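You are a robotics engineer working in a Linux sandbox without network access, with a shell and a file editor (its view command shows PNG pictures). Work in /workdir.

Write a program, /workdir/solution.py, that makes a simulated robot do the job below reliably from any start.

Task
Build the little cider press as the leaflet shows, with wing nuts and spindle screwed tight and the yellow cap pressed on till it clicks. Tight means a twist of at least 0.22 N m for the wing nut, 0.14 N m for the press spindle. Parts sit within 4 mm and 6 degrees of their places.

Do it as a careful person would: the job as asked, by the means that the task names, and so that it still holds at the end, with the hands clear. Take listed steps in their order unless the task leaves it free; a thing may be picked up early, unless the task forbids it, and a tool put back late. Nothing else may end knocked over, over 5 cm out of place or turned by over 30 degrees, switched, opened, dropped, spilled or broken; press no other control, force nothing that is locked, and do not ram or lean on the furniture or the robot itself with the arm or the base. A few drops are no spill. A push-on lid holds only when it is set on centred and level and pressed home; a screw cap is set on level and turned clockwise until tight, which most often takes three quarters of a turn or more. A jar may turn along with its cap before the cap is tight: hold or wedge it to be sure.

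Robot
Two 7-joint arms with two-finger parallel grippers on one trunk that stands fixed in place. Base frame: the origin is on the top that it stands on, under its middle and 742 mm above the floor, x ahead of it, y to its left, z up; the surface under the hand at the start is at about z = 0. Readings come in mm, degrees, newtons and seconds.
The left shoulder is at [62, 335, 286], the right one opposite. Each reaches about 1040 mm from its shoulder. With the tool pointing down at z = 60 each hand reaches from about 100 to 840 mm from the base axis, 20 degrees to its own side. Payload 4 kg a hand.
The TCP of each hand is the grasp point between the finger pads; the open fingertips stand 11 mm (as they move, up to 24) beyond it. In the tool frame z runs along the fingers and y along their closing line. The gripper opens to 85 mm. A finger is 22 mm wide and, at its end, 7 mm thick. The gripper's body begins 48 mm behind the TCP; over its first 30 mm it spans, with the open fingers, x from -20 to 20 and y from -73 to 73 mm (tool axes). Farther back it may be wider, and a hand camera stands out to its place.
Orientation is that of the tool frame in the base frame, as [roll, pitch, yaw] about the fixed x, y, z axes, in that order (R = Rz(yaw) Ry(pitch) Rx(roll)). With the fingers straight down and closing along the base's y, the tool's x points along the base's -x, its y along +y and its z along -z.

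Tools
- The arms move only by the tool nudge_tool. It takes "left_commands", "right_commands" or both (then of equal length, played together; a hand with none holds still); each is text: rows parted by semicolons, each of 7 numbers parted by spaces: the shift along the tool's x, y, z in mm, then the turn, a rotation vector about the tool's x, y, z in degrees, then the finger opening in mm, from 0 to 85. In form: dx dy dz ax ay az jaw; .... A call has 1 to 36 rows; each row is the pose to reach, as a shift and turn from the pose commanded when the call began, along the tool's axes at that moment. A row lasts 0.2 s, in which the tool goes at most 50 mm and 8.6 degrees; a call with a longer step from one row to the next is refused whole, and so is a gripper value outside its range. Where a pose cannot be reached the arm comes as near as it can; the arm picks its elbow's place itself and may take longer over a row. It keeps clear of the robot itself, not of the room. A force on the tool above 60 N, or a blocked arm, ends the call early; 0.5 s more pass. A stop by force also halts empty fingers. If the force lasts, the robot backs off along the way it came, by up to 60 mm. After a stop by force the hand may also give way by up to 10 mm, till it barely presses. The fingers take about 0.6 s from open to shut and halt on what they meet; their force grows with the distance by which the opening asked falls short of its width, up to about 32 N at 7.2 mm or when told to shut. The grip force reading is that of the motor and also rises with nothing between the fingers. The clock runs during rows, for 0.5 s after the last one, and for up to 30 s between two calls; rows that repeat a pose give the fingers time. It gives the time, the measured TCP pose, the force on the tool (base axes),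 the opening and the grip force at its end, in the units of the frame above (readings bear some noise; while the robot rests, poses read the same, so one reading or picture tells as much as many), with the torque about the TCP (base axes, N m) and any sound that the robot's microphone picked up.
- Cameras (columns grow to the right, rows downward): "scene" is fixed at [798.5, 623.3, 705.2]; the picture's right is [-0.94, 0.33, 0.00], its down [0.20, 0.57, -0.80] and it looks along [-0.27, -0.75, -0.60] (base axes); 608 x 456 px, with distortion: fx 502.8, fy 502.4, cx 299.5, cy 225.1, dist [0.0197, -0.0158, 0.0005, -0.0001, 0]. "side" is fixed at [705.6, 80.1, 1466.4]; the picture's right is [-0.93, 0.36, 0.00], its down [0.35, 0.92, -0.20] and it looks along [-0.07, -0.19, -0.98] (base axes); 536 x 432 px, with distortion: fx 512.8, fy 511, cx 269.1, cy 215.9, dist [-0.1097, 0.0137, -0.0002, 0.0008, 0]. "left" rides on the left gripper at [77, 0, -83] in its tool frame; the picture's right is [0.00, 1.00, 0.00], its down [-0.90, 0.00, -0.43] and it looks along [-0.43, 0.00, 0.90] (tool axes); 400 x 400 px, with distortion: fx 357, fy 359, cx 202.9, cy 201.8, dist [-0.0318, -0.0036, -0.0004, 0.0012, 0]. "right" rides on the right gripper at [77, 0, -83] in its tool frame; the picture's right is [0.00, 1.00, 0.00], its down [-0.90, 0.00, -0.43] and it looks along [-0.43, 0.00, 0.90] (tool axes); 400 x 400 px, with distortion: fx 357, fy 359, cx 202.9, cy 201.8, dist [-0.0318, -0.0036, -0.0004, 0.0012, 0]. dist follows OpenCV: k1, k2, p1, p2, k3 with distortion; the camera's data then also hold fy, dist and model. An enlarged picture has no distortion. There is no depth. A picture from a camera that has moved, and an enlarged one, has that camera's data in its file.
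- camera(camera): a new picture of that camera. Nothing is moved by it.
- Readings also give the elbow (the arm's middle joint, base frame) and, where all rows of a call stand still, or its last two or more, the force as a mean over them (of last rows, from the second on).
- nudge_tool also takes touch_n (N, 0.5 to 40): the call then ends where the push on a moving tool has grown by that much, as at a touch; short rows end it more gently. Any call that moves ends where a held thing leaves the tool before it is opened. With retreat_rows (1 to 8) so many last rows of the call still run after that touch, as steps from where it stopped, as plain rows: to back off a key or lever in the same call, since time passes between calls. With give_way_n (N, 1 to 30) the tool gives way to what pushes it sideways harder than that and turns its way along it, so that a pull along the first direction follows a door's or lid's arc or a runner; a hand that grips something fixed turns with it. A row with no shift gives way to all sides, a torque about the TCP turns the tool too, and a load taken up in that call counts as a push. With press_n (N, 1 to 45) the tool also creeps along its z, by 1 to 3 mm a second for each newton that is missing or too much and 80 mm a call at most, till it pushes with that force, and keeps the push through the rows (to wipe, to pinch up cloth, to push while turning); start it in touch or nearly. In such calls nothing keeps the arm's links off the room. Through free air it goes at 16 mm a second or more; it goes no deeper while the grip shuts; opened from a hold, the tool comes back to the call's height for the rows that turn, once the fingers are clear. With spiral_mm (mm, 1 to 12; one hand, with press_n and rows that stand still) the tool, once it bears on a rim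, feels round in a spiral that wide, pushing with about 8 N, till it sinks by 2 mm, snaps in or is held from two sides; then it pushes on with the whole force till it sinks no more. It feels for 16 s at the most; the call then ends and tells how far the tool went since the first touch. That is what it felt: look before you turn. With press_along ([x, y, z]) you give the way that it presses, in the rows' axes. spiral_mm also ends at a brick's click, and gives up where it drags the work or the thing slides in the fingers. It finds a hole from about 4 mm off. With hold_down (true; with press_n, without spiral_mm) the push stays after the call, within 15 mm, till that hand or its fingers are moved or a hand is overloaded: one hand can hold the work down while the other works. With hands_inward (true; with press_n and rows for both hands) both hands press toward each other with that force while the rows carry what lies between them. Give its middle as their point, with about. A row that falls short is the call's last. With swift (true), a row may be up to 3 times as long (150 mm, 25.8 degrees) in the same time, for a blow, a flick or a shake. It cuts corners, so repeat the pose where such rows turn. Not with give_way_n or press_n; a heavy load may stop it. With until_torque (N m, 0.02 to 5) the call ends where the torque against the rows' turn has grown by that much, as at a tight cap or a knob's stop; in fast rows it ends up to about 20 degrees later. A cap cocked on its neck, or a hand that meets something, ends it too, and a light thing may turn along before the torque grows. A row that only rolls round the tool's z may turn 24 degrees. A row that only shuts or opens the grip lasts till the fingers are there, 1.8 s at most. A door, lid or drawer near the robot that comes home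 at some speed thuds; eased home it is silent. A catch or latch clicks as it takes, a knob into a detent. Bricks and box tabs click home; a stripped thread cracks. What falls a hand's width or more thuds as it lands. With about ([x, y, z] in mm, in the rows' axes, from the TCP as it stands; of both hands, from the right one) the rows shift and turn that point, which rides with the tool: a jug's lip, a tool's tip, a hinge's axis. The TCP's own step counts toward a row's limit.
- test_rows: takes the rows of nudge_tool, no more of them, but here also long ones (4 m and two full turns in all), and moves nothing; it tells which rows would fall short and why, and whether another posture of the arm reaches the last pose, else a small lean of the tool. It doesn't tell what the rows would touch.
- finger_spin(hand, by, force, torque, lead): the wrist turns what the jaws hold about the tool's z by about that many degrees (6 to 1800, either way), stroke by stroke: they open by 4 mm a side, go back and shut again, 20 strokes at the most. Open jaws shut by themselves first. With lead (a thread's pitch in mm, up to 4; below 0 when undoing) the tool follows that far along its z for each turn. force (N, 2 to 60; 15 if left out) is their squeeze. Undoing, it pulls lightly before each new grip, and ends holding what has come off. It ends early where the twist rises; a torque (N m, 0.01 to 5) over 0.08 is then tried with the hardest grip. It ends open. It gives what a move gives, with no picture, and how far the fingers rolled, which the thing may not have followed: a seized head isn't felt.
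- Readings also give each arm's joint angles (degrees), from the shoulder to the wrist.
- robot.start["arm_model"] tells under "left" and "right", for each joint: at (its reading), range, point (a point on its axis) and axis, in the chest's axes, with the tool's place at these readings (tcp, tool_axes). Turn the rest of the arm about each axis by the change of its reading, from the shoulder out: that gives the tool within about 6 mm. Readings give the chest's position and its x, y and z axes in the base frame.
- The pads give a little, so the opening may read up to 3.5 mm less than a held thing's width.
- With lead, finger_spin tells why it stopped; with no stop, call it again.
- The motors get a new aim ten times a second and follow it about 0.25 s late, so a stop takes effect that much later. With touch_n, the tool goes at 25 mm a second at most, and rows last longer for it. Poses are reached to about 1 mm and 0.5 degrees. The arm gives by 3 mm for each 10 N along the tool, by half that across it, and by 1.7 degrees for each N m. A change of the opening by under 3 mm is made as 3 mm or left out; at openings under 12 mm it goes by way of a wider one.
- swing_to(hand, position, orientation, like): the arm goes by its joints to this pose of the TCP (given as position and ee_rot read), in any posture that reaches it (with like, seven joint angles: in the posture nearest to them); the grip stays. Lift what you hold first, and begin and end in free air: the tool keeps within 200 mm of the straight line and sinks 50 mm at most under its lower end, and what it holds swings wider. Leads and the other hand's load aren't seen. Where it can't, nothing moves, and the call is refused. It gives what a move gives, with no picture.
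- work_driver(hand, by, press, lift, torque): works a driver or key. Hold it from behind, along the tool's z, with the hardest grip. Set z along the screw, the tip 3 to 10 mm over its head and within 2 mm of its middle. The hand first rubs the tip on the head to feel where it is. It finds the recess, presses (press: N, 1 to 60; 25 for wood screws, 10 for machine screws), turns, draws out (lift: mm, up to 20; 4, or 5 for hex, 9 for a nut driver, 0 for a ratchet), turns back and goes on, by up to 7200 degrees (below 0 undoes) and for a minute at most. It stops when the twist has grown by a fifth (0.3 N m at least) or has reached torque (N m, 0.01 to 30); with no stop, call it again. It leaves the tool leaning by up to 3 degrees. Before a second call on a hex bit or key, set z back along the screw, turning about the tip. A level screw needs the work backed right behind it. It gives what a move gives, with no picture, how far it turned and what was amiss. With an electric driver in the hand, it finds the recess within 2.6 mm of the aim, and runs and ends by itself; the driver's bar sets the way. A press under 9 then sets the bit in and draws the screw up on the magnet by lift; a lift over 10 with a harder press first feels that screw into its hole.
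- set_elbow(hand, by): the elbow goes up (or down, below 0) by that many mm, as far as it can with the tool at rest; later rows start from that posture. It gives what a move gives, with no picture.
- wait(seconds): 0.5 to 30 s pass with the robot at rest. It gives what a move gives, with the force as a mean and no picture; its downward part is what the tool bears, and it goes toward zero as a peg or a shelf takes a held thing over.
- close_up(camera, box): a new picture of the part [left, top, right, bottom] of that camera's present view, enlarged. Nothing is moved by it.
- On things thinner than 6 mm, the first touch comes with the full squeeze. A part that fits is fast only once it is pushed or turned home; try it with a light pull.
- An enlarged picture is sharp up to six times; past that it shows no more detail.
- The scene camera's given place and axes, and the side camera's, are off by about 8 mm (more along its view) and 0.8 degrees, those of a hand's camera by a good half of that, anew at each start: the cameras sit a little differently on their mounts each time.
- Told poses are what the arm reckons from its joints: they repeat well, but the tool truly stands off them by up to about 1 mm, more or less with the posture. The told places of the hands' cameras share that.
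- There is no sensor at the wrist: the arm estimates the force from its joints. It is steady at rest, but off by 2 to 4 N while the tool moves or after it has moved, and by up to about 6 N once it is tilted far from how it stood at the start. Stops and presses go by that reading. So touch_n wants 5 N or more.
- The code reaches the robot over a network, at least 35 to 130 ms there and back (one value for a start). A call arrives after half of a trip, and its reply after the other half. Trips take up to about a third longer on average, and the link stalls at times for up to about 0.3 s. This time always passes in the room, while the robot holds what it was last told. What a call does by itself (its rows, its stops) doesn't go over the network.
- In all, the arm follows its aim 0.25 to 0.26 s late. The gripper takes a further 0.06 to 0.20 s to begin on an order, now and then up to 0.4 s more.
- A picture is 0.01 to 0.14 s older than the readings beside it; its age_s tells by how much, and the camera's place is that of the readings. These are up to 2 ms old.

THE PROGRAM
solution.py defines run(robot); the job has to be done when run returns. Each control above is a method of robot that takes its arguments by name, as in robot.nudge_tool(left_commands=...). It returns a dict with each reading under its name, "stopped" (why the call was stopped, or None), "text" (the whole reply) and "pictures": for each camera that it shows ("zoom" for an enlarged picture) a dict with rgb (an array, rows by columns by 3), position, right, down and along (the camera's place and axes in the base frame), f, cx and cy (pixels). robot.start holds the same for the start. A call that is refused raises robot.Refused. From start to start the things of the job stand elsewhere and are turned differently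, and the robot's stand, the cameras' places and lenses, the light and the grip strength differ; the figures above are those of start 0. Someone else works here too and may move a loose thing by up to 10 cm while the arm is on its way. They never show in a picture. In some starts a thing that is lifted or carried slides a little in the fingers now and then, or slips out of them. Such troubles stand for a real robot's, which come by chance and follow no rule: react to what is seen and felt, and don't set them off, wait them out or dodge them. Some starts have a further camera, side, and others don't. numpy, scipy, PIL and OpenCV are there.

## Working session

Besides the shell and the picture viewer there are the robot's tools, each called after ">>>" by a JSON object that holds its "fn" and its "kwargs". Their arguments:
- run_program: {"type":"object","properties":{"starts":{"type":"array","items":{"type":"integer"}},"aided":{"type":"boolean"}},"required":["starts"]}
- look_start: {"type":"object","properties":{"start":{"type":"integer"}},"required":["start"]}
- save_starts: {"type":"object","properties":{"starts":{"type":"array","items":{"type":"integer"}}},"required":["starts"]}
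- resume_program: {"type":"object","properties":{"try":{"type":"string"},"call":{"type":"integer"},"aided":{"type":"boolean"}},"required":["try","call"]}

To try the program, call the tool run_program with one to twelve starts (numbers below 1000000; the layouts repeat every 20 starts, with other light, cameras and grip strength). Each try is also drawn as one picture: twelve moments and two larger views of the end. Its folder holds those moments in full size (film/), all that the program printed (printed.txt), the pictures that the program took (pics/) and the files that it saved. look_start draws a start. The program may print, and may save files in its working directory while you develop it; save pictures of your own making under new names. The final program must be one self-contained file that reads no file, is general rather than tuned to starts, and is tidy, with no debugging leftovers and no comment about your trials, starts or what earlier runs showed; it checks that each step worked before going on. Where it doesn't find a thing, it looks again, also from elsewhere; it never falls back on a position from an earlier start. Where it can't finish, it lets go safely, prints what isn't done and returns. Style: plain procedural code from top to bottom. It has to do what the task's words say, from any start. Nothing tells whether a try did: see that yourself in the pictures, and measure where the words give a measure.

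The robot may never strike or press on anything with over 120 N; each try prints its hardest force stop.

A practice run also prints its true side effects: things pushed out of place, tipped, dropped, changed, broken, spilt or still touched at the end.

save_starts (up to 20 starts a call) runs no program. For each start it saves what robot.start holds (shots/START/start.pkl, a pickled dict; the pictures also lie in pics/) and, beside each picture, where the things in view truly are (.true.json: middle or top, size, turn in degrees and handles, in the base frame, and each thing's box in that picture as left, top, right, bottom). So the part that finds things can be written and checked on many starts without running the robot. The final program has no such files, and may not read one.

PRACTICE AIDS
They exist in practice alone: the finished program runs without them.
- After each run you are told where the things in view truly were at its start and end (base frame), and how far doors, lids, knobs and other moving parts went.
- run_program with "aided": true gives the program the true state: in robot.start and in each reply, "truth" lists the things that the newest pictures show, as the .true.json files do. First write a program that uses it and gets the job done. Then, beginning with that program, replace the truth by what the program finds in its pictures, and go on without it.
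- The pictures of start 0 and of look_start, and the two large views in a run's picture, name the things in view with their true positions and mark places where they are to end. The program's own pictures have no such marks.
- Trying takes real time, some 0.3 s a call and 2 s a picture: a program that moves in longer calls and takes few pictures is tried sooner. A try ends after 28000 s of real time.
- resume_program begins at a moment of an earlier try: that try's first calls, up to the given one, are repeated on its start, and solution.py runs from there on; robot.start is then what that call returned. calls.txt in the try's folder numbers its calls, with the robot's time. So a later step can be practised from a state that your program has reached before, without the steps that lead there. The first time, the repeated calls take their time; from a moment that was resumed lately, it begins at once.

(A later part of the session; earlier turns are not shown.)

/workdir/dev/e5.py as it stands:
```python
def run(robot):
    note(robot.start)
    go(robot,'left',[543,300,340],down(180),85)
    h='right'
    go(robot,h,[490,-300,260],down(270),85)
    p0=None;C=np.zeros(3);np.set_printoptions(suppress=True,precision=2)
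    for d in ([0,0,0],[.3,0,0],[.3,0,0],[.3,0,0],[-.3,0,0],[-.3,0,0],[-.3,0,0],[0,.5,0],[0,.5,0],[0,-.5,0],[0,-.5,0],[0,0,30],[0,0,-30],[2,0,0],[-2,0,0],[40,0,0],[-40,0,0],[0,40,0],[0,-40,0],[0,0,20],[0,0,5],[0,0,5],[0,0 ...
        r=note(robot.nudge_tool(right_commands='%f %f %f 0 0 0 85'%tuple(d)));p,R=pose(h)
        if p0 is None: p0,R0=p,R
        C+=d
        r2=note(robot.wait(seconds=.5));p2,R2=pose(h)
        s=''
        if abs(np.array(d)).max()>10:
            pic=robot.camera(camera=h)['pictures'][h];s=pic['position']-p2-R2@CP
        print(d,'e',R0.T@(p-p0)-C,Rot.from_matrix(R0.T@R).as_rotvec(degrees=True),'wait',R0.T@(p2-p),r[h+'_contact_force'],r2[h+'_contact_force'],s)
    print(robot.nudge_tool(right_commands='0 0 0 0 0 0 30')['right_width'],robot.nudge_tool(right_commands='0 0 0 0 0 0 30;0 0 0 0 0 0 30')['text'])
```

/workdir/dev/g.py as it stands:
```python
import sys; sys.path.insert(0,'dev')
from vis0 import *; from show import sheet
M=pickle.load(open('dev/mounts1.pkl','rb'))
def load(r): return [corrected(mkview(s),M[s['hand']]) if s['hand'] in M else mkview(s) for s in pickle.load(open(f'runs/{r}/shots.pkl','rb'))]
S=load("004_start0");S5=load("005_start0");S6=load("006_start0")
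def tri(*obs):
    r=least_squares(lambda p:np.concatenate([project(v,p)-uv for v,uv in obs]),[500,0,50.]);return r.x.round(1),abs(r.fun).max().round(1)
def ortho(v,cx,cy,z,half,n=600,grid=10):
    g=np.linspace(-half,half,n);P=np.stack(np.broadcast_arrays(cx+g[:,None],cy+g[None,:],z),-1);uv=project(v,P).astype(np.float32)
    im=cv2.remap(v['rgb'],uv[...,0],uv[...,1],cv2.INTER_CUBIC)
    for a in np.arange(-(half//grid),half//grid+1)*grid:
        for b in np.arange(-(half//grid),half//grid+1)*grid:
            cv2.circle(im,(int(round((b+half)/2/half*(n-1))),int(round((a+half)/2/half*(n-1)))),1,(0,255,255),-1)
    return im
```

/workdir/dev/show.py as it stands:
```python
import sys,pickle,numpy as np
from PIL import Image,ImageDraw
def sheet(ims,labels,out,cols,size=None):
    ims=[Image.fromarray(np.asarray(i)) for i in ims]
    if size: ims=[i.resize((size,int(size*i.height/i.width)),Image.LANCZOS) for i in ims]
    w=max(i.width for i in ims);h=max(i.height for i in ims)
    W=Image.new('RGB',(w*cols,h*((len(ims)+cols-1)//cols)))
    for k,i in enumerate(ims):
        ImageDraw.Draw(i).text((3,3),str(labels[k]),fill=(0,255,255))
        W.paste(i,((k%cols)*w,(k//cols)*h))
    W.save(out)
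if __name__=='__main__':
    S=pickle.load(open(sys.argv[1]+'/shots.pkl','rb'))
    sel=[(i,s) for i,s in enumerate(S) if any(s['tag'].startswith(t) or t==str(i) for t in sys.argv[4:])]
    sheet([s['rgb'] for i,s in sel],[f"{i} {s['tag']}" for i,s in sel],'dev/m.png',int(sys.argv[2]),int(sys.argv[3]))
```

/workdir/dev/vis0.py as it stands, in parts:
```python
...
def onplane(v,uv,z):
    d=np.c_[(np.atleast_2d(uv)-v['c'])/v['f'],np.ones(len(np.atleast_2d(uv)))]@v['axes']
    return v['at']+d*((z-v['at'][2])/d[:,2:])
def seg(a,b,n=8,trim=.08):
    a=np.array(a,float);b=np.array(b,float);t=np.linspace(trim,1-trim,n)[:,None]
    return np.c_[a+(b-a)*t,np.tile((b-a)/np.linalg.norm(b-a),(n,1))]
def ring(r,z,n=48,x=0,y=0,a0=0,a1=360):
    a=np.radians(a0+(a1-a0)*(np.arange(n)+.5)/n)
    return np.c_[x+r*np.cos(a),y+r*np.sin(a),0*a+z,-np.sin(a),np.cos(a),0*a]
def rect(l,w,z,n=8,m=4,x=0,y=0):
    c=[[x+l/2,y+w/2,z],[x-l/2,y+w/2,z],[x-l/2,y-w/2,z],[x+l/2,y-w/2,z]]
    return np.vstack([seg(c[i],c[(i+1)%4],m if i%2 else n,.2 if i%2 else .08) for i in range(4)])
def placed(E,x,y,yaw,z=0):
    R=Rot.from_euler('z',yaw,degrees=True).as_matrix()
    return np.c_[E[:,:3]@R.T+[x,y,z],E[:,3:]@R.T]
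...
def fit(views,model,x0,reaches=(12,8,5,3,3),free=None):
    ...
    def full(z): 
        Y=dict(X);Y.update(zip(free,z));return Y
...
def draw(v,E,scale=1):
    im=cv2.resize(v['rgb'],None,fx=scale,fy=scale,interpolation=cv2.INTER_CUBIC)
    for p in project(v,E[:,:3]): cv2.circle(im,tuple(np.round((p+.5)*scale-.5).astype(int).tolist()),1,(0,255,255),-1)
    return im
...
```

View /workdir/dev/m.png

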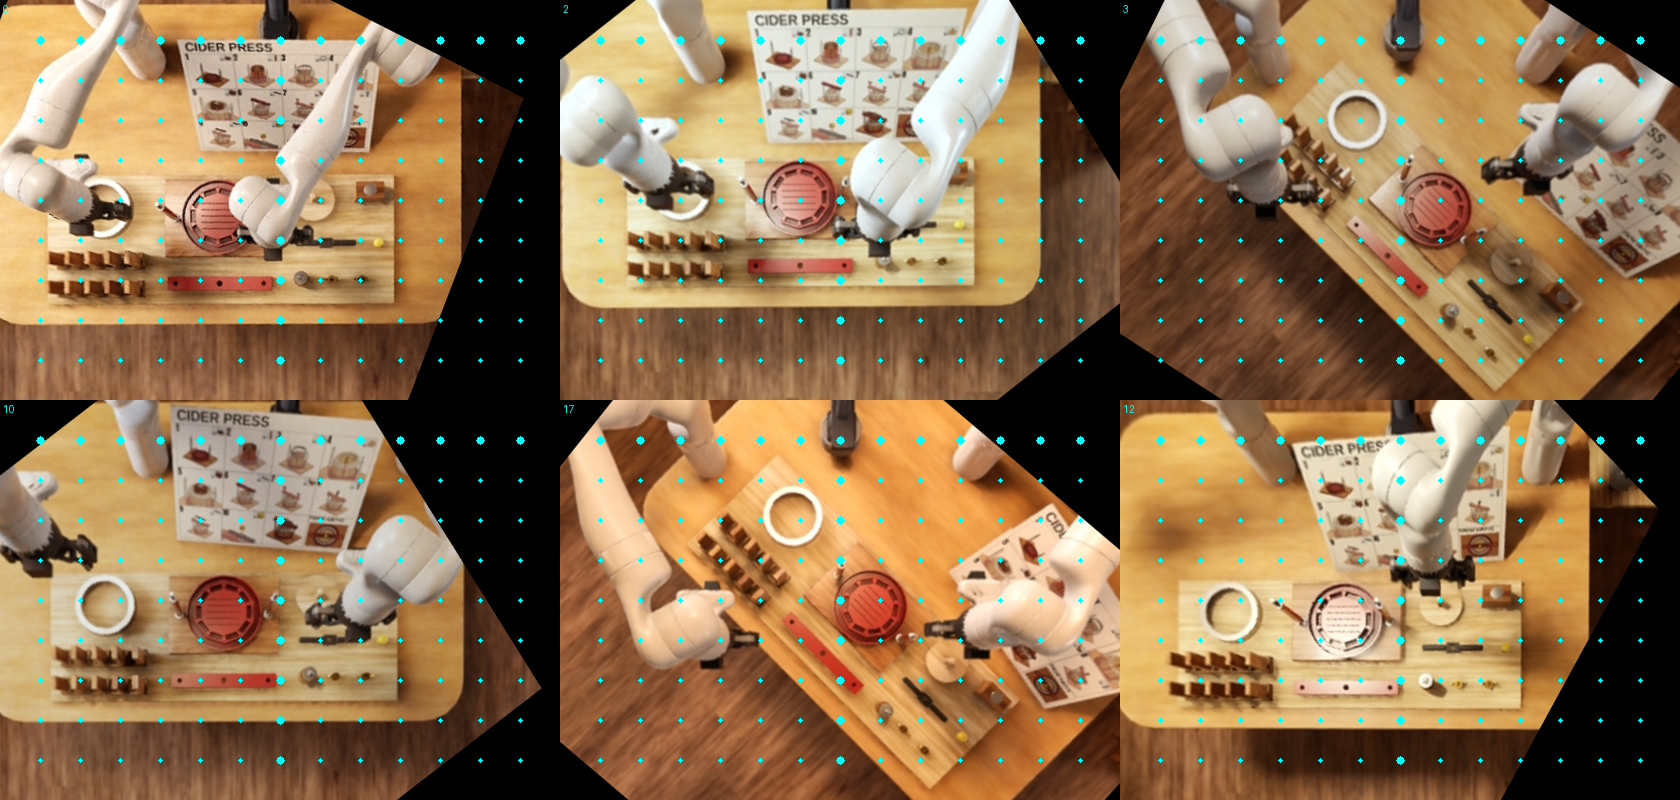

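```bash
cd /workdir
cat > dev/f10.py <<'E'
from g import *
def deca(ap,z,half): return np.vstack([placed(seg([ap,-half,z],[ap,half,z],5),0,0,36*k+90) for k in range(10)])
def m(X,v):
    y=-145-1.1*(v['hand']=='right')
    return v,placed(np.vstack([ring(X['ro'],X['z'],60),ring(X['ri'],X['z'],60),deca(X['a'],X['za'],14),deca(X['b'],X['za'],16),deca(X['c'],X['za'],20)]),455.2,y,0)
V=[v for v in S+S5 if v['tag'].startswith('base')]
X=fit(V,m,dict(ro=88,ri=85,z=48,a=53.5,b=66.5,c=70,za=58),(4,3,2,2))
def m2(X,v): return v,placed(rect(X['L'],X['W'],X['z'],16,12),X['x'],X['y'],90)
V2=[v for v in S+S5 if v['tag'].startswith('all')]
X2=fit(V2,m2,dict(L=280,W=190,z=30,x=455,y=-145.5),(14,10,6,4,3,2))
def m3(X,v): return v,placed(np.vstack([rect(X['L'],X['W'],X['z'],8,6),ring(X['r'],X['zd'],24)]),X['x'],X['y'],90)
V3=[v for v in S if v['tag'].startswith('block')]
X3=fit(V3,m3,dict(L=68,W=40,z=67,zd=68,r=14.5,x=395,y=220),(5,3,2))
def m4(X,v): return v,placed(np.vstack([rect(X['L'],X['W'],X['z'],8,3,X['d']),rect(X['L'],X['W'],X['z'],8,3,-X['d'])]),515.4,115,90)
V4=[v for v in S if v['tag'].startswith('handle')]
X4=fit(V4,m4,dict(L=59,W=14,z=23,d=45.5),(5,3,2))
sheet([draw(*m(X,V[0])),draw(*m2(X2,V2[0])),draw(*m3(X3,V3[0])),draw(*m4(X4,V4[3]))],'abcd','dev/m.png',4)
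v=[v for v in S6 if v['tag']=='fingers85'][0];print(onplane(v,np.array([[168,87],[285,42]]),23))
v=[v for v in S6 if v['tag']=='nut180'][0]
for uv in([12,383-400+200],[12,205],[60,208],[62,186],[110,150],[25,135]):
    d=np.r_[(np.array(uv)-v['c'])/v['f'],1]@v['axes'];print(uv,v['at']+d*(605.5-1.6*(uv[1]<190)+1.6*(uv[1]>190)-v['at'][0])/d[0]-[605.5,130,12])
E
python3 dev/f10.py
```

```text
median px 0.91 4380 {'ro': 86.95, 'ri': 84.91, 'z': 49.84, 'a': 53.45, 'b': 66.64, 'c': 70.33, 'za': 56.14}
median px 0.62 1037 {'L': 267.32, 'W': 189.29, 'z': 29.64, 'x': 455.56, 'y': -145.17}
median px 0.4 155 {'L': 67.0, 'W': 39.93, 'z': 64.75, 'zd': 66.89, 'r': 14.68, 'x': 395.24, 'y': 219.95}
median px 0.44 164 {'L': 58.53, 'W': 13.94, 'z': 21.61, 'd': 45.11}
[[605.77 205.41  23.  ]
 [605.98 129.93  23.  ]]
[12, 183] [ -1.6  -21.72  21.04]
[12, 205] [  1.6  -21.69  20.75]
[60, 208] [  1.6  -15.8   21.58]
[62, 186] [ -1.6  -15.62  21.89]
[110, 150] [-1.6  -9.1  11.97]
[25, 135] [ -1.6  -19.75   7.52]
```

View /workdir/dev/m.png

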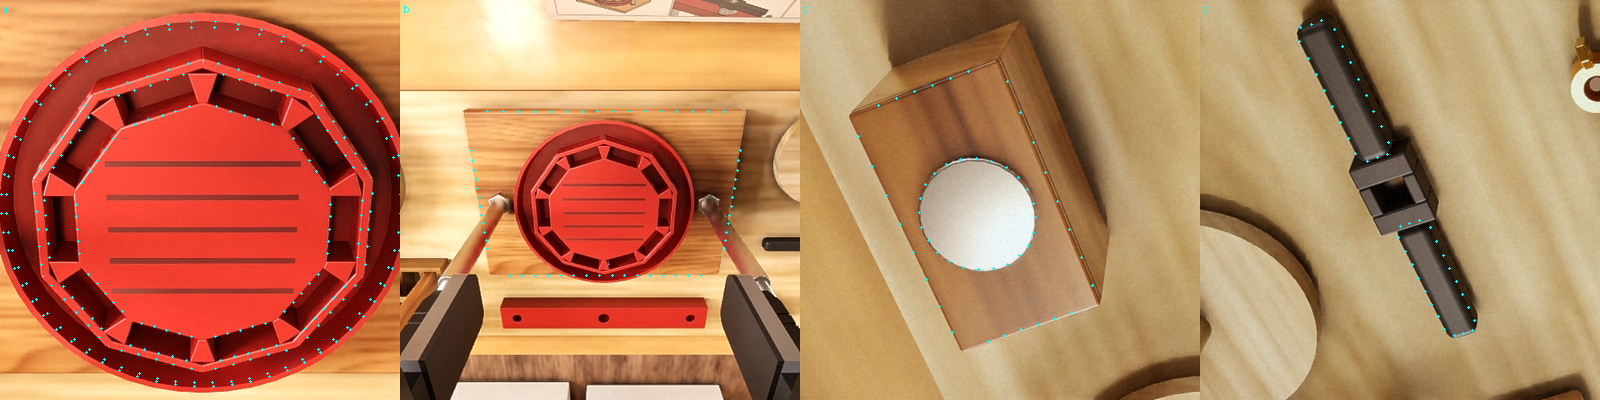

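```bash
cd /workdir; mkdir -p src; cat > src/10_head.py <<'E'
"""Builds the little cider press in the leaflet's order.

Poses are 4 x 4 matrices in the base frame, in mm. Parts are found by matching the edges of their
shapes in the hand cameras' pictures; those cameras are first calibrated on the press's own floor.
"""
import cv2
import numpy as np
from scipy.optimize import least_squares
from scipy.spatial import ConvexHull
from scipy.spatial.transform import Rotation

inv = np.linalg.inv
norm = np.linalg.norm

HANDS = ("left", "right")
SHOULDER = {"left": np.array([62.0, 335.0, 286.0]), "right": np.array([62.0, -335.0, 286.0])}
PARK = {"left": (420.0, 430.0, 340.0), "right": (420.0, -430.0, 340.0)}
ARM_LENGTH, HAND_LENGTH = 735.0, 310.0

# Heights above the table and radii about the press's axis.
BOARD, FLOOR, SOCKET_FLOOR, SHOULDERS, BEAM_TOP, POST_TOP = 12.0, 58.0, 36.0, 170.0, 190.0, 204.0
STAVE_RADIUS, POST_RADIUS = 60.0, 108.0

state = {}


class Trouble(Exception):
    """A step did not work."""


# ---------------------------------------------------------------- poses

def pose(x=0.0, y=0.0, z=0.0, yaw=0.0, pitch=0.0, roll=0.0):
    matrix = np.eye(4)
    matrix[:3, :3] = Rotation.from_euler("xyz", [roll, pitch, yaw], degrees=True).as_matrix()
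    matrix[:3, 3] = x, y, z
    return matrix


def twist(six):
    """The pose given by a shift and a rotation vector in degrees."""
    matrix = np.eye(4)
    matrix[:3, :3] = Rotation.from_rotvec(six[3:], degrees=True).as_matrix()
    matrix[:3, 3] = six[:3]
    return matrix


def six_of(matrix):
    return np.r_[matrix[:3, 3], Rotation.from_matrix(matrix[:3, :3]).as_rotvec(degrees=True)]


def yaw_of(matrix):
    return np.degrees(np.arctan2(-matrix[0, 1], matrix[1, 1]))


def wrapped(angle, period=360.0):
    return (angle + period / 2) % period - period / 2


def moved(matrix, points):
    return points @ matrix[:3, :3].T + matrix[:3, 3]


def raised(matrix, height):
    return pose(z=height) @ matrix


def gap(a, b):
    """The level distance between two poses."""
    return norm(a[:2, 3] - b[:2, 3])


def downward(x, y, z, yaw):
    """A tool pose with the fingers straight down and the camera on the side that yaw points to."""
    return pose(x, y, z, yaw, roll=180)


def heading(tool_pose):
    return wrapped(yaw_of(tool_pose) + 180)


E
cat > src/20_shapes.py <<'E'
# ---------------------------------------------------------------- shapes
# A shape has convex solids, and marks: edges drawn on faces that look up. Its origin is the middle
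# of its underside. An edge point is a row of its place, its direction and its two faces' normals.

def solid(corners, spacing=3.0):
    corners = np.array(corners, float)
    hull = ConvexHull(corners)
    rows = []
    for face, neighbours in enumerate(hull.neighbors):
        for k, other in enumerate(neighbours):
            first, second = hull.equations[[face, other], :3]
            if other > face and first @ second < 0.99999:
                a, b = corners[np.delete(hull.simplices[face], k)]
                rows += [np.r_[row[:6], first, second] for row in line(a, b, spacing)]
    return {"planes": np.unique(hull.equations.round(5), axis=0), "edges": np.array(rows)}


def line(a, b, spacing=3.0):
    a, b = np.array(a, float), np.array(b, float)
    count = max(1, round(norm(b - a) / spacing))
    return np.array([np.r_[a + (b - a) * (k + 0.5) / count, (b - a) / norm(b - a), 0, 0, 1, 1, 0, 0]
                     for k in range(count)])


def outline(corners, spacing=3.0):
    return np.vstack([line(a, b, spacing) for a, b in zip(corners, np.roll(corners, -1, axis=0))])


def circle(radius, z, x=0.0, y=0.0, sides=None, start=0.0):
    sides = sides or int(np.clip(2 * radius, 24, 72))
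    angles = np.radians(start + 360 * np.arange(sides) / sides)
    radius = radius * (1 + 3.3 / sides ** 2) if sides > 12 else radius
    return np.c_[x + radius * np.cos(angles), y + radius * np.sin(angles), np.full(sides, z)]


def oblong(length, width, z, x=0.0, y=0.0):
    return np.array([[x + a * length / 2, y + b * width / 2, z] for a, b in ((1, 1), (-1, 1), (-1, -1), (1, -1))])


def box(length, width, low, high, x=0.0, y=0.0, spacing=3.0):
    return solid(np.r_[oblong(length, width, low, x, y), oblong(length, width, high, x, y)], spacing)


def turned(*profile, x=0.0, spacing=3.0):
    """A round solid from pairs of radius and height."""
    sides = int(np.clip(2 * profile[0][0], 24, 72))
    return solid(np.vstack([circle(radius, z, x, 0, sides) for radius, z in profile]), spacing)


def shape(solids, marks=(), period=0):
    """period is the turn after which it looks the same, 0 for a round thing."""
    marks = np.vstack([np.zeros((0, 12)), *marks])
    marks[:, 9:] = 0
    edges = np.vstack([marks] + [part["edges"] for part in solids])
    low, high = edges[:, :3].min(axis=0), edges[:, :3].max(axis=0)
    return {"solids": solids, "edges": edges, "period": period, "height": high[2],
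            "middle": (low + high) / 2, "radius": norm(edges[:, :3] - (low + high) / 2, axis=1).max()}


def wing(side):
    return solid([[side * x, y, z] for x, z in ((9, 1), (20, 8), (22, 22), (16, 22), (9, 11)) for y in (-1.7, 1.7)], 2)


def decagon(apothem):
    return outline(circle(apothem / np.cos(np.pi / 10), FLOOR - 0.3, sides=10, start=18), 8)


STRIPES = [outline(oblong(80, 2.45, FLOOR, y=15 * k), 8) for k in range(-2, 3)]
SHAPES = {
    "stripes": shape([], STRIPES, 180),
    "base": shape([], STRIPES + [decagon(53.5), decagon(70), outline(circle(89, 50), 8)], 180),
    "posts": shape([turned(*profile, x=x, spacing=6) for x in (-POST_RADIUS, POST_RADIUS) for profile in (
        ((8, 40), (8, SHOULDERS)), ((5, SHOULDERS), (5, POST_TOP - 1.2), (3.9, POST_TOP)))], period=180),
    "stave": shape([solid(np.vstack([oblong(30, width, z) for width, z in ((8, 0), (12, 2), (12, 103), (8, 105))]), 4)],
                   period=180),
    "hoop": shape([turned((75, 0), (71.5, 23), spacing=6)], [outline(circle(57.8, 23), 6)]),
    "plate": shape([turned((52, 0), (52, 12), spacing=5), turned((8, 12), (8, 54), (5, 58))]),
    "block": shape([box(68, 40, 0, 53.5, spacing=5), turned((15, 53.5), (15, 55.5))], period=180),
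    "beam": shape([box(256, 34, 0, 20, spacing=8)],
                  [outline(circle(r, 20, x)) for r, x in ((5.35, -POST_RADIUS), (6.75, 0), (5.35, POST_RADIUS))], 180),
    "nut": shape([turned((10, 0), (10, 11)), wing(1), wing(-1)], [outline(circle(5.3, 11))], 180),
    "spindle": shape([turned((6, 0), (6, 55.5)), turned((15.9, 55.5), (15.9, 71.5)), box(11.8, 11.8, 71.5, 85.7, spacing=2),
                      turned((4, 85.7), (4, 94.2), (2.8, 95.4))], period=90),
    "handle": shape([box(32, 24, 0, 14, spacing=2.5), box(59, 13, 1, 12, 45.5, spacing=6), box(59, 13, 1, 12, -45.5, spacing=6)],
                    [outline(oblong(13.4, 13.4, 14), 2.5)], 180),
    "cap": shape([turned((11, 0), (11, 13))]),
}


def fingertips(width):
    """How far the fingertips stand beyond the TCP at this opening."""
    return -32.6 + np.sqrt(57.0 ** 2 - (width / 2 - 5.6) ** 2)


def finger_shape(width):
    """The fingers and their links in the tool frame, a little too large."""
    tip, solids = fingertips(width), []
    for side in (-1, 1):
        solids.append(box(24, 10, tip - 40, tip + 1, y=side * (width / 2 + 4.2), spacing=99))
        solids.append(solid(np.r_[oblong(28, 16, tip - 20, y=side * (width / 2 + 8)),
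                                  oblong(44, 80, tip - 50, y=side * (width / 2 + 38)),
                                  oblong(44, 80, tip - 90, y=side * (width / 2 + 38))], 99))
    return {"solids": solids}


def hidden(points, eye, things):
    """Which points the things, pairs of shape and pose, hide from the eye."""
    result = np.zeros(len(points), bool)
    for thing, place in things:
        local, source = moved(inv(place), points), moved(inv(place), eye)
        for part in thing["solids"]:
            normals, offsets = part["planes"][:, :3], part["planes"][:, 3] + 0.3
            start, end = local @ normals.T + offsets, normals @ source + offsets
            cross = start / (start - end + 1e-9)
            enter = np.where(start > 0, np.where(end > 0, 2, cross), 0).max(axis=1)
            leave = np.where((end > 0) & (start <= 0), cross, 1).min(axis=1)
            result |= enter < leave
    return result


def visible_edges(thing, place, view, others=()):
    """The edge points of a thing, in its own frame, that show in the view."""
    edges = thing["edges"]
    to_eye = moved(inv(place), view["pose"][:3, 3]) - edges[:, :3]
    first, second = (np.sum(edges[:, k:k + 3] * to_eye, axis=1) > 0 for k in (6, 9))
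    sharp = np.sum(edges[:, 6:9] * edges[:, 9:], axis=1) < 0.9
    edges = edges[(first != second) | (first & sharp)]
    points = moved(place, edges[:, :3])
    shown = in_picture(view, project(view, points))
    edges, points = edges[shown], points[shown]
    return edges[~hidden(points, view["pose"][:3, 3], [(thing, place), *view["fingers"], *others])]


E
cat > src/30_vision.py <<'E'
# ---------------------------------------------------------------- pictures

def project(view, points):
    local = (points - view["pose"][:3, 3]) @ view["pose"][:3, :3]
    return view["f"] * local[..., :2] / np.maximum(local[..., 2:], 1) + view["centre"]


def in_picture(view, pixels):
    return np.all((pixels > 3) & (pixels < np.array(view["image"].shape[1::-1]) - 4), axis=-1)


def sample(image, pixels):
    pixels = pixels.astype(np.float32)
    return cv2.remap(image, pixels[..., 0], pixels[..., 1], cv2.INTER_LINEAR, borderMode=cv2.BORDER_REPLICATE)


def make_view(picture):
    camera = np.eye(4)
    camera[:3, :3] = Rotation.from_matrix(np.array([picture["right"], picture["down"], picture["along"]]).T).as_matrix()
    camera[:3, 3] = picture["position"]
    image = 60 * np.log(cv2.GaussianBlur(picture["rgb"].astype(np.float32), (0, 0), 0.8) + 40)
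    return {"pose": camera, "f": picture["f"], "centre": np.array([picture["cx"], picture["cy"]]),
            "rgb": picture["rgb"], "image": image, "fingers": []}


def edge_field(image, blur):
    """Two channels per pixel, the cosine and sine of twice the edge's normal angle; 0 where there is no edge."""
    gx, gy = (cv2.Sobel(image, -1, dx, 1 - dx, scale=0.125) for dx in (1, 0))
    energy = np.sum(gx * gx + gy * gy, axis=2)
    field = np.dstack([np.sum(gx * gx - gy * gy, axis=2), np.sum(2 * gx * gy, axis=2)])
    nearby = cv2.GaussianBlur(energy, (0, 0), 2.5)
    return cv2.GaussianBlur(field / (0.5 * energy + 0.5 * nearby + 3.0)[..., None], (0, 0), blur)


def picture_edges(view, place, edges):
    """Pixels and unit normals of edge points; place may be a stack of poses."""
    turn = np.swapaxes(place[..., :3, :3], -1, -2)
    points = edges[:, :3] @ turn + place[..., None, :3, 3]
    pixels = project(view, points)
    along = project(view, points + 0.1 * edges[:, 3:6] @ turn) - pixels
    return pixels, along[..., ::-1] * [-1, 1] / (norm(along, axis=-1, keepdims=True) + 1e-9)


def agreement(view, places, edges, blur=0.8):
    """How well edges lie on the picture's edges at each of the places: near 1 if they do, near 0 if not."""
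    if ("field", blur) not in view:
        view["field", blur] = edge_field(view["image"], blur)
    pixels, normals = picture_edges(view, places, edges)
    field, nx, ny = sample(view["field", blur], pixels), normals[..., 0], normals[..., 1]
    return (field[..., 0] * (nx * nx - ny * ny) + field[..., 1] * 2 * nx * ny) * in_picture(view, pixels)


def match_quality(views, thing, place, others=()):
    values = []
    for view in views:
        edges = visible_edges(thing, place, view, others)
        if len(edges):
            values += list(agreement(view, place[None], edges)[0])
    return np.sum(values) / max(len(values), 25)


def edge_matches(view, thing, place, reach, others=()):
    """For each visible edge point, the nearest strong picture edge within reach mm."""
    edges = visible_edges(thing, place, view, others)
    if len(edges) == 0:
        return np.zeros((0, 3)), np.zeros((0, 2)), np.zeros((0, 2)), np.zeros(0)
    pixels, normals = picture_edges(view, place, edges)
    scale = view["f"] / norm(moved(place, edges[:, :3]) - view["pose"][:3, 3], axis=1)
    span = max(2.0, reach * scale.mean())
    steps = np.arange(-np.ceil(span) - 1, np.ceil(span) + 1.01, 0.5)
    grid = pixels[:, None] + normals[:, None] * steps[:, None]
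    profile = np.mean([sample(view["image"], grid + k * (normals[:, ::-1] * [1, -1])[:, None]) for k in range(-2, 3)], axis=0)
    slope = norm(profile[:, 2:] - profile[:, :-2], axis=2)
    before, here, after, steps = slope[:, :-2], slope[:, 1:-1], slope[:, 2:], steps[2:-2]
    merit = np.sqrt(here) * (here >= np.maximum(before, after)) * np.exp(-(steps / span) ** 2)
    best = np.arange(len(edges)), merit.argmax(axis=1)
    offset = steps[best[1]] + 0.25 * (after[best] - before[best]) / (2 * here[best] - before[best] - after[best] + 1e-6)
    good = (merit[best] > 0) & (here[best] > 1.0)
    weight = np.minimum(here[best] / 4, 1) / scale
    return edges[good, :3], (pixels + normals * offset[:, None])[good], normals[good], weight[good]


def misfit(view, place, matches):
    """About the distances in mm between edge points and the picture edges matched to them."""
    points, pixels, normals, weight = matches
    return np.sum((project(view, moved(place, points)) - pixels) * normals, axis=1) * weight


def fit(views, thing, place, freedom, reaches=(2.5, 1.5, 1.0, 0.7), others=(), pivot=None):
    """Refines a pose. freedom is how far it may be off along and about its own axes, at the pivot."""
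    pivot = np.eye(4) if pivot is None else pivot
    freedom, change = np.array(freedom, float), np.zeros(6)

    def placed(values):
        return place @ pivot @ twist(values * freedom) @ inv(pivot)

    for reach in reaches:
        matches = [edge_matches(view, thing, placed(change), reach, others) for view in views]
        for _ in range(4):
            errors = np.array([np.concatenate([misfit(view, trial, found) for view, found in zip(views, matches)])
                               for trial in map(placed, change + np.r_[np.zeros((1, 6)), 0.001 * np.eye(6)])])
            slopes = (errors[1:] - errors[0]) / 0.001
            weights = 1 / (1 + (errors[0] / (0.25 * reach)) ** 2) / 0.6 ** 2
            change -= np.linalg.solve(slopes * weights @ slopes.T + np.eye(6), slopes * weights @ errors[0] + change)
    return placed(change), match_quality(views, thing, placed(change), others)


def level_field(views, z, xs, ys):
    """The views' edge fields laid on the level plane at height z, and how many views show each cell."""
    grid = np.dstack(np.broadcast_arrays(xs[None, :], ys[:, None], z))
    total, count = np.zeros(grid.shape[:2] + (2,), np.float32), np.zeros(grid.shape[:2], np.float32)
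    for view in views:
        pixels, eye = project(view, grid), view["pose"][:3, 3]
        shown = in_picture(view, pixels) & (norm(grid[..., :2] - eye[:2], axis=2) < view.get("slant", 1.1) * (eye[2] - z))
        if not shown.any():
            continue
        coarse = grid[::4, ::4]
        behind = hidden(coarse.reshape(-1, 3), eye, view["fingers"]).reshape(coarse.shape[:2])
        shown &= ~np.kron(behind, np.ones((4, 4), bool))[:len(ys), :len(xs)]
        cell = (xs[1] - xs[0]) * view["f"] / norm(grid[shown].mean(axis=0) - eye) if shown.any() else 1
        image = cv2.GaussianBlur(view["image"], (0, 0), 0.4 * cell) if cell > 1.5 else view["image"]
        total += edge_field(sample(image, pixels), 0.7) * shown[..., None]
        count += shown
    return total, count


def sweep(views, thing, z, centre, span, step, yaws=None, most=1):
    """The best upright poses of a thing that stands at height z within span of the centre, by its top outlines."""
    edges = thing["edges"]
    edges = edges[np.maximum(edges[:, 8], edges[:, 11]) > 0.99]
    edges = edges[~hidden(edges[:, :3] + [0, 0, 0.5], np.array([0, 0, 1e5]), [(thing, np.eye(4))])]
    edges = edges[::1 + len(edges) // 150]
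    reach = norm(edges[:, :2], axis=1).max()
    if yaws is None:
        yaws = np.arange(0, thing["period"] or 1, min(15, np.degrees(1.5 * step / reach)))
    cells, margin = 2 * int(span / step) + 1, int(reach / step) + 2
    offsets = step * (np.arange(cells + 2 * margin) - cells // 2 - margin)
    heights = edges[:, 2].round()
    fields = {height: level_field(views, z + height, centre[0] + offsets, centre[1] + offsets) for height in set(heights)}
    best, best_yaw = np.full((cells, cells), -1.0), np.zeros((cells, cells))
    for yaw in yaws:
        turn = pose(yaw=yaw)[:2, :2]
        places, along = np.round(edges[:, :2] @ turn.T / step).astype(int) + margin, edges[:, 3:5] @ turn.T
        total, count = np.zeros((2, cells, cells), np.float32)
        for (column, row), (ax, ay), height in zip(places, along.astype(np.float32), heights):
            field, shown = (part[row:row + cells, column:column + cells] for part in fields[height])
            total += field[..., 0] * (ay * ay - ax * ax) - field[..., 1] * (2 * ax * ay)
            count += shown
        score = total / (count + 0.4 * len(edges))
        best_yaw[score > best] = yaw
        best = np.maximum(best, score)
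    found = []
    for _ in range(most):
        row, column = np.unravel_index(best.argmax(), best.shape)
        found.append(pose(centre[0] + offsets[column + margin], centre[1] + offsets[row + margin], z, best_yaw[row, column]))
        cv2.circle(best, (int(column), int(row)), int(max(9, 0.3 * reach) / step), -1.0, -1)
    return found


E
cat > dev/t1.py <<'E'
import time,pickle,sys,numpy as np
exec(''.join(open(f'src/{n}.py').read() for n in('10_head','20_shapes','30_vision')))
from show import sheet
np.set_printoptions(suppress=True,precision=2,linewidth=170)
print([round(fingertips(w),1) for w in(85,60,40,30,12,0)],{k:len(v['edges']) for k,v in SHAPES.items()})
def draw(v,thing,P,im=None):
    im=v['rgb'].copy() if im is None else im
    E=visible_edges(thing,P,v)
    for p in project(v,moved(P,E[:,:3])): cv2.circle(im,tuple(np.round(p).astype(int).tolist()),1,(0,255,255),-1)
    return im
out=[]
for s in range(20):
    p=pickle.load(open(f'shots/{s}/start.pkl','rb'))['pictures']['scene']
    K=np.array([[p['f'],0,p['cx']],[0,p['fy'],p['cy']],[0,0,1]]);v=make_view(dict(p,rgb=cv2.undistort(p['rgb'],K,np.array(p['dist'],float))));v['slant']=4
    t=time.time();c=sweep([v],SHAPES['base'],0,(450,0),450,3,most=3)
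    print(s,[(P[:2,3].tolist(),round(yaw_of(P)%180),round(float(match_quality([v],SHAPES['base'],P)),2)) for P in c],round(time.time()-t,1))
E
python3 dev/t1.py
```

```text
[np.float64(10.8), np.float64(18.9), np.float64(22.6), np.float64(23.6), np.float64(24.4), np.float64(24.1)] {'stripes': 110, 'base': 282, 'posts': 1584, 'stave': 180, 'hoop': 504, 'plate': 744, 'block': 222, 'beam': 224, 'nut': 304, 'spindle': 941, 'handle': 248, 'cap': 144}
0 [([459.0, -144.0], 93, 0.46), ([495.0, -141.0], 93, 0.3), ([516.0, -57.0], 156, 0.31)] 1.1
1 [([462.0, -144.0], 93, 0.59), ([495.0, -141.0], 93, 0.33), ([480.0, -162.0], 90, 0.26)] 1.1
2 [([417.0, -81.0], 96, 0.47), ([420.0, -315.0], 145, 0.43), ([414.0, -339.0], 130, 0.39)] 1.1
3 [([450.0, 90.0], 49, 0.44), ([264.0, -78.0], 90, 0.35), ([291.0, -84.0], 113, 0.34)] 1.1
4 [([423.0, 63.0], 49, 0.54), ([216.0, -120.0], 90, 0.38), ([447.0, 57.0], 64, 0.37)] 1.1
5 [([255.0, -111.0], 96, 0.47), ([432.0, 69.0], 49, 0.44), ([279.0, -105.0], 101, 0.4)] 1.2
6 [([453.0, 69.0], 49, 0.49), ([285.0, -102.0], 125, 0.36), ([261.0, -105.0], 96, 0.33)] 1.1
7 [([405.0, -162.0], 93, 0.47), ([396.0, -426.0], 148, 0.45), ([414.0, -402.0], 148, 0.37)] 1.1
8 [([438.0, 63.0], 49, 0.51), ([243.0, -114.0], 93, 0.32), ([462.0, 69.0], 72, 0.35)] 1.1
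9 [([441.0, -147.0], 93, 0.67), ([465.0, -144.0], 104, 0.42), ([477.0, -165.0], 90, 0.29)] 1.1
10 [([459.0, -165.0], 93, 0.64), ([483.0, -162.0], 107, 0.4), ([477.0, -186.0], 90, 0.3)] 1.1
11 [([459.0, 93.0], 49, 0.49), ([480.0, 105.0], 58, 0.34), ([486.0, 72.0], 49, 0.29)] 1.1
12 [([444.0, -126.0], 93, 0.54), ([465.0, -138.0], 90, 0.46), ([486.0, -126.0], 99, 0.35)] 1.1
13 [([435.0, 48.0], 49, 0.48), ([243.0, -129.0], 101, 0.44), ([267.0, -132.0], 116, 0.41)] 1.1
14 [([405.0, -78.0], 93, 0.54), ([414.0, -312.0], 159, 0.43), ([438.0, -78.0], 90, 0.38)] 1.1
15 [([468.0, -132.0], 93, 0.47), ([456.0, -390.0], 139, 0.38), ([474.0, -372.0], 113, 0.36)] 1.1
16 [([429.0, 69.0], 46, 0.5), ([243.0, -99.0], 29, 0.24), ([456.0, 48.0], 46, 0.28)] 1.1
17 [([450.0, 69.0], 49, 0.48), ([264.0, -114.0], 81, 0.4), ([888.0, 48.0], 43, 0.34)] 1.1
18 [([450.0, -150.0], 93, 0.51), ([435.0, -420.0], 151, 0.4), ([447.0, -399.0], 171, 0.38)] 1.1
19 [([444.0, -153.0], 96, 0.5), ([453.0, -405.0], 165, 0.43), ([468.0, -147.0], 99, 0.38)] 1.1
```

```bash
cd /workdir; ls -la . src dev runs
```

```text
.:
total 40
drwxr-xr-x  8 agent agent 4096 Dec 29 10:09 .
drwxr-xr-x 22 root  root  4096 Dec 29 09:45 ..
drwxr-xr-x  2 agent agent 4096 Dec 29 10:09 dev
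drwxr-xr-x  2 agent agent 4096 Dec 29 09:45 pics
drwxr-xr-x  8 agent agent 4096 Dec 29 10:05 runs
drwxr-xr-x 22 agent agent 4096 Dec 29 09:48 shots
-rw-r--r--  1 agent agent 3149 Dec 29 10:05 solution.py
drwxr-xr-x  2 agent agent 4096 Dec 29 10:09 src
drwxr-xr-x  3 agent agent 4096 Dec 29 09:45 start0

dev:
total 12932
drwxr-xr-x 2 agent agent    4096 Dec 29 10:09 .
drwxr-xr-x 8 agent agent    4096 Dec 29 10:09 ..
-rw-r--r-- 1 agent agent     741 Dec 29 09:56 X.pkl
-rw-r--r-- 1 agent agent     801 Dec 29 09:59 Xl.pkl
-rw-r--r-- 1 agent agent     741 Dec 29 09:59 Xr.pkl
-rw-r--r-- 1 agent agent     536 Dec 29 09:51 e1.py
-rw-r--r-- 1 agent agent    1679 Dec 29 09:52 e2.py
-rw-r--r-- 1 agent agent    1436 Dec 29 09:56 e3.py
-rw-r--r-- 1 agent agent    2409 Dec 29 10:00 e4.py
-rw-r--r-- 1 agent agent    1065 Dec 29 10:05 e5.py
-rw-r--r-- 1 agent agent     471 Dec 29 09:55 f1.py
-rw-r--r-- 1 agent agent    1593 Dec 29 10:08 f10.py
-rw-r--r-- 1 agent agent    1639 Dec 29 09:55 f2.py
-rw-r--r-- 1 agent agent    1925 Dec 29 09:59 f3.py
-rw-r--r-- 1 agent agent     728 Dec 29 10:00 f4.py
-rw-r--r-- 1 agent agent    1336 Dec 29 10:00 f5.py
-rw-r--r-- 1 agent agent    2135 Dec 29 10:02 f6.py
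-rw-r--r-- 1 agent agent    2621 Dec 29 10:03 f7.py
-rw-r--r-- 1 agent agent     613 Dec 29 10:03 f8.py
-rw-r--r-- 1 agent agent    1108 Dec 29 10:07 f9.py
-rw-r--r-- 1 agent agent     967 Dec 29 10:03 g.py
-rw-r--r-- 1 agent agent    2084 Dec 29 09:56 lib0.py
-rw-r--r-- 1 agent agent  914153 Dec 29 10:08 m.png
-rw-r--r-- 1 agent agent 3244494 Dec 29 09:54 m2.png
-rw-r--r-- 1 agent agent     631 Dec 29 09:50 mont.py
-rw-r--r-- 1 agent agent     325 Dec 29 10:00 mounts0.pkl
-rw-r--r-- 1 agent agent     325 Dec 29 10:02 mounts1.pkl
-rw-r--r-- 1 agent agent 4505856 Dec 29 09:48 scenes0.png
-rw-r--r-- 1 agent agent 4446133 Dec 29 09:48 scenes1.png
-rw-r--r-- 1 agent agent     834 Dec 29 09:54 show.py
-rw-r--r-- 1 agent agent    1009 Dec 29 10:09 t1.py
-rw-r--r-- 1 agent agent     993 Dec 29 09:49 tab.py
-rw-r--r-- 1 agent agent    4037 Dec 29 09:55 vis0.py

runs:
total 32
drwxr-xr-x 8 agent agent 4096 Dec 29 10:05 .
drwxr-xr-x 8 agent agent 4096 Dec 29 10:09 ..
drwxr-xr-x 4 agent agent 4096 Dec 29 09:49 002_start0
drwxr-xr-x 4 agent agent 4096 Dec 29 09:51 003_start0
drwxr-xr-x 4 agent agent 4096 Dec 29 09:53 004_start0
drwxr-xr-x 4 agent agent 4096 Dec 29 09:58 005_start0
drwxr-xr-x 4 agent agent 4096 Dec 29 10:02 006_start0
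drwxr-xr-x 4 agent agent 4096 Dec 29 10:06 007_start0

src:
total 32
drwxr-xr-x 2 agent agent 4096 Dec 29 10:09 .
drwxr-xr-x 8 agent agent 4096 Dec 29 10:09 ..
-rw-r--r-- 1 agent agent 2273 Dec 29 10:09 10_head.py
-rw-r--r-- 1 agent agent 6674 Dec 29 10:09 20_shapes.py
-rw-r--r-- 1 agent agent 8581 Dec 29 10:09 30_vision.py
```

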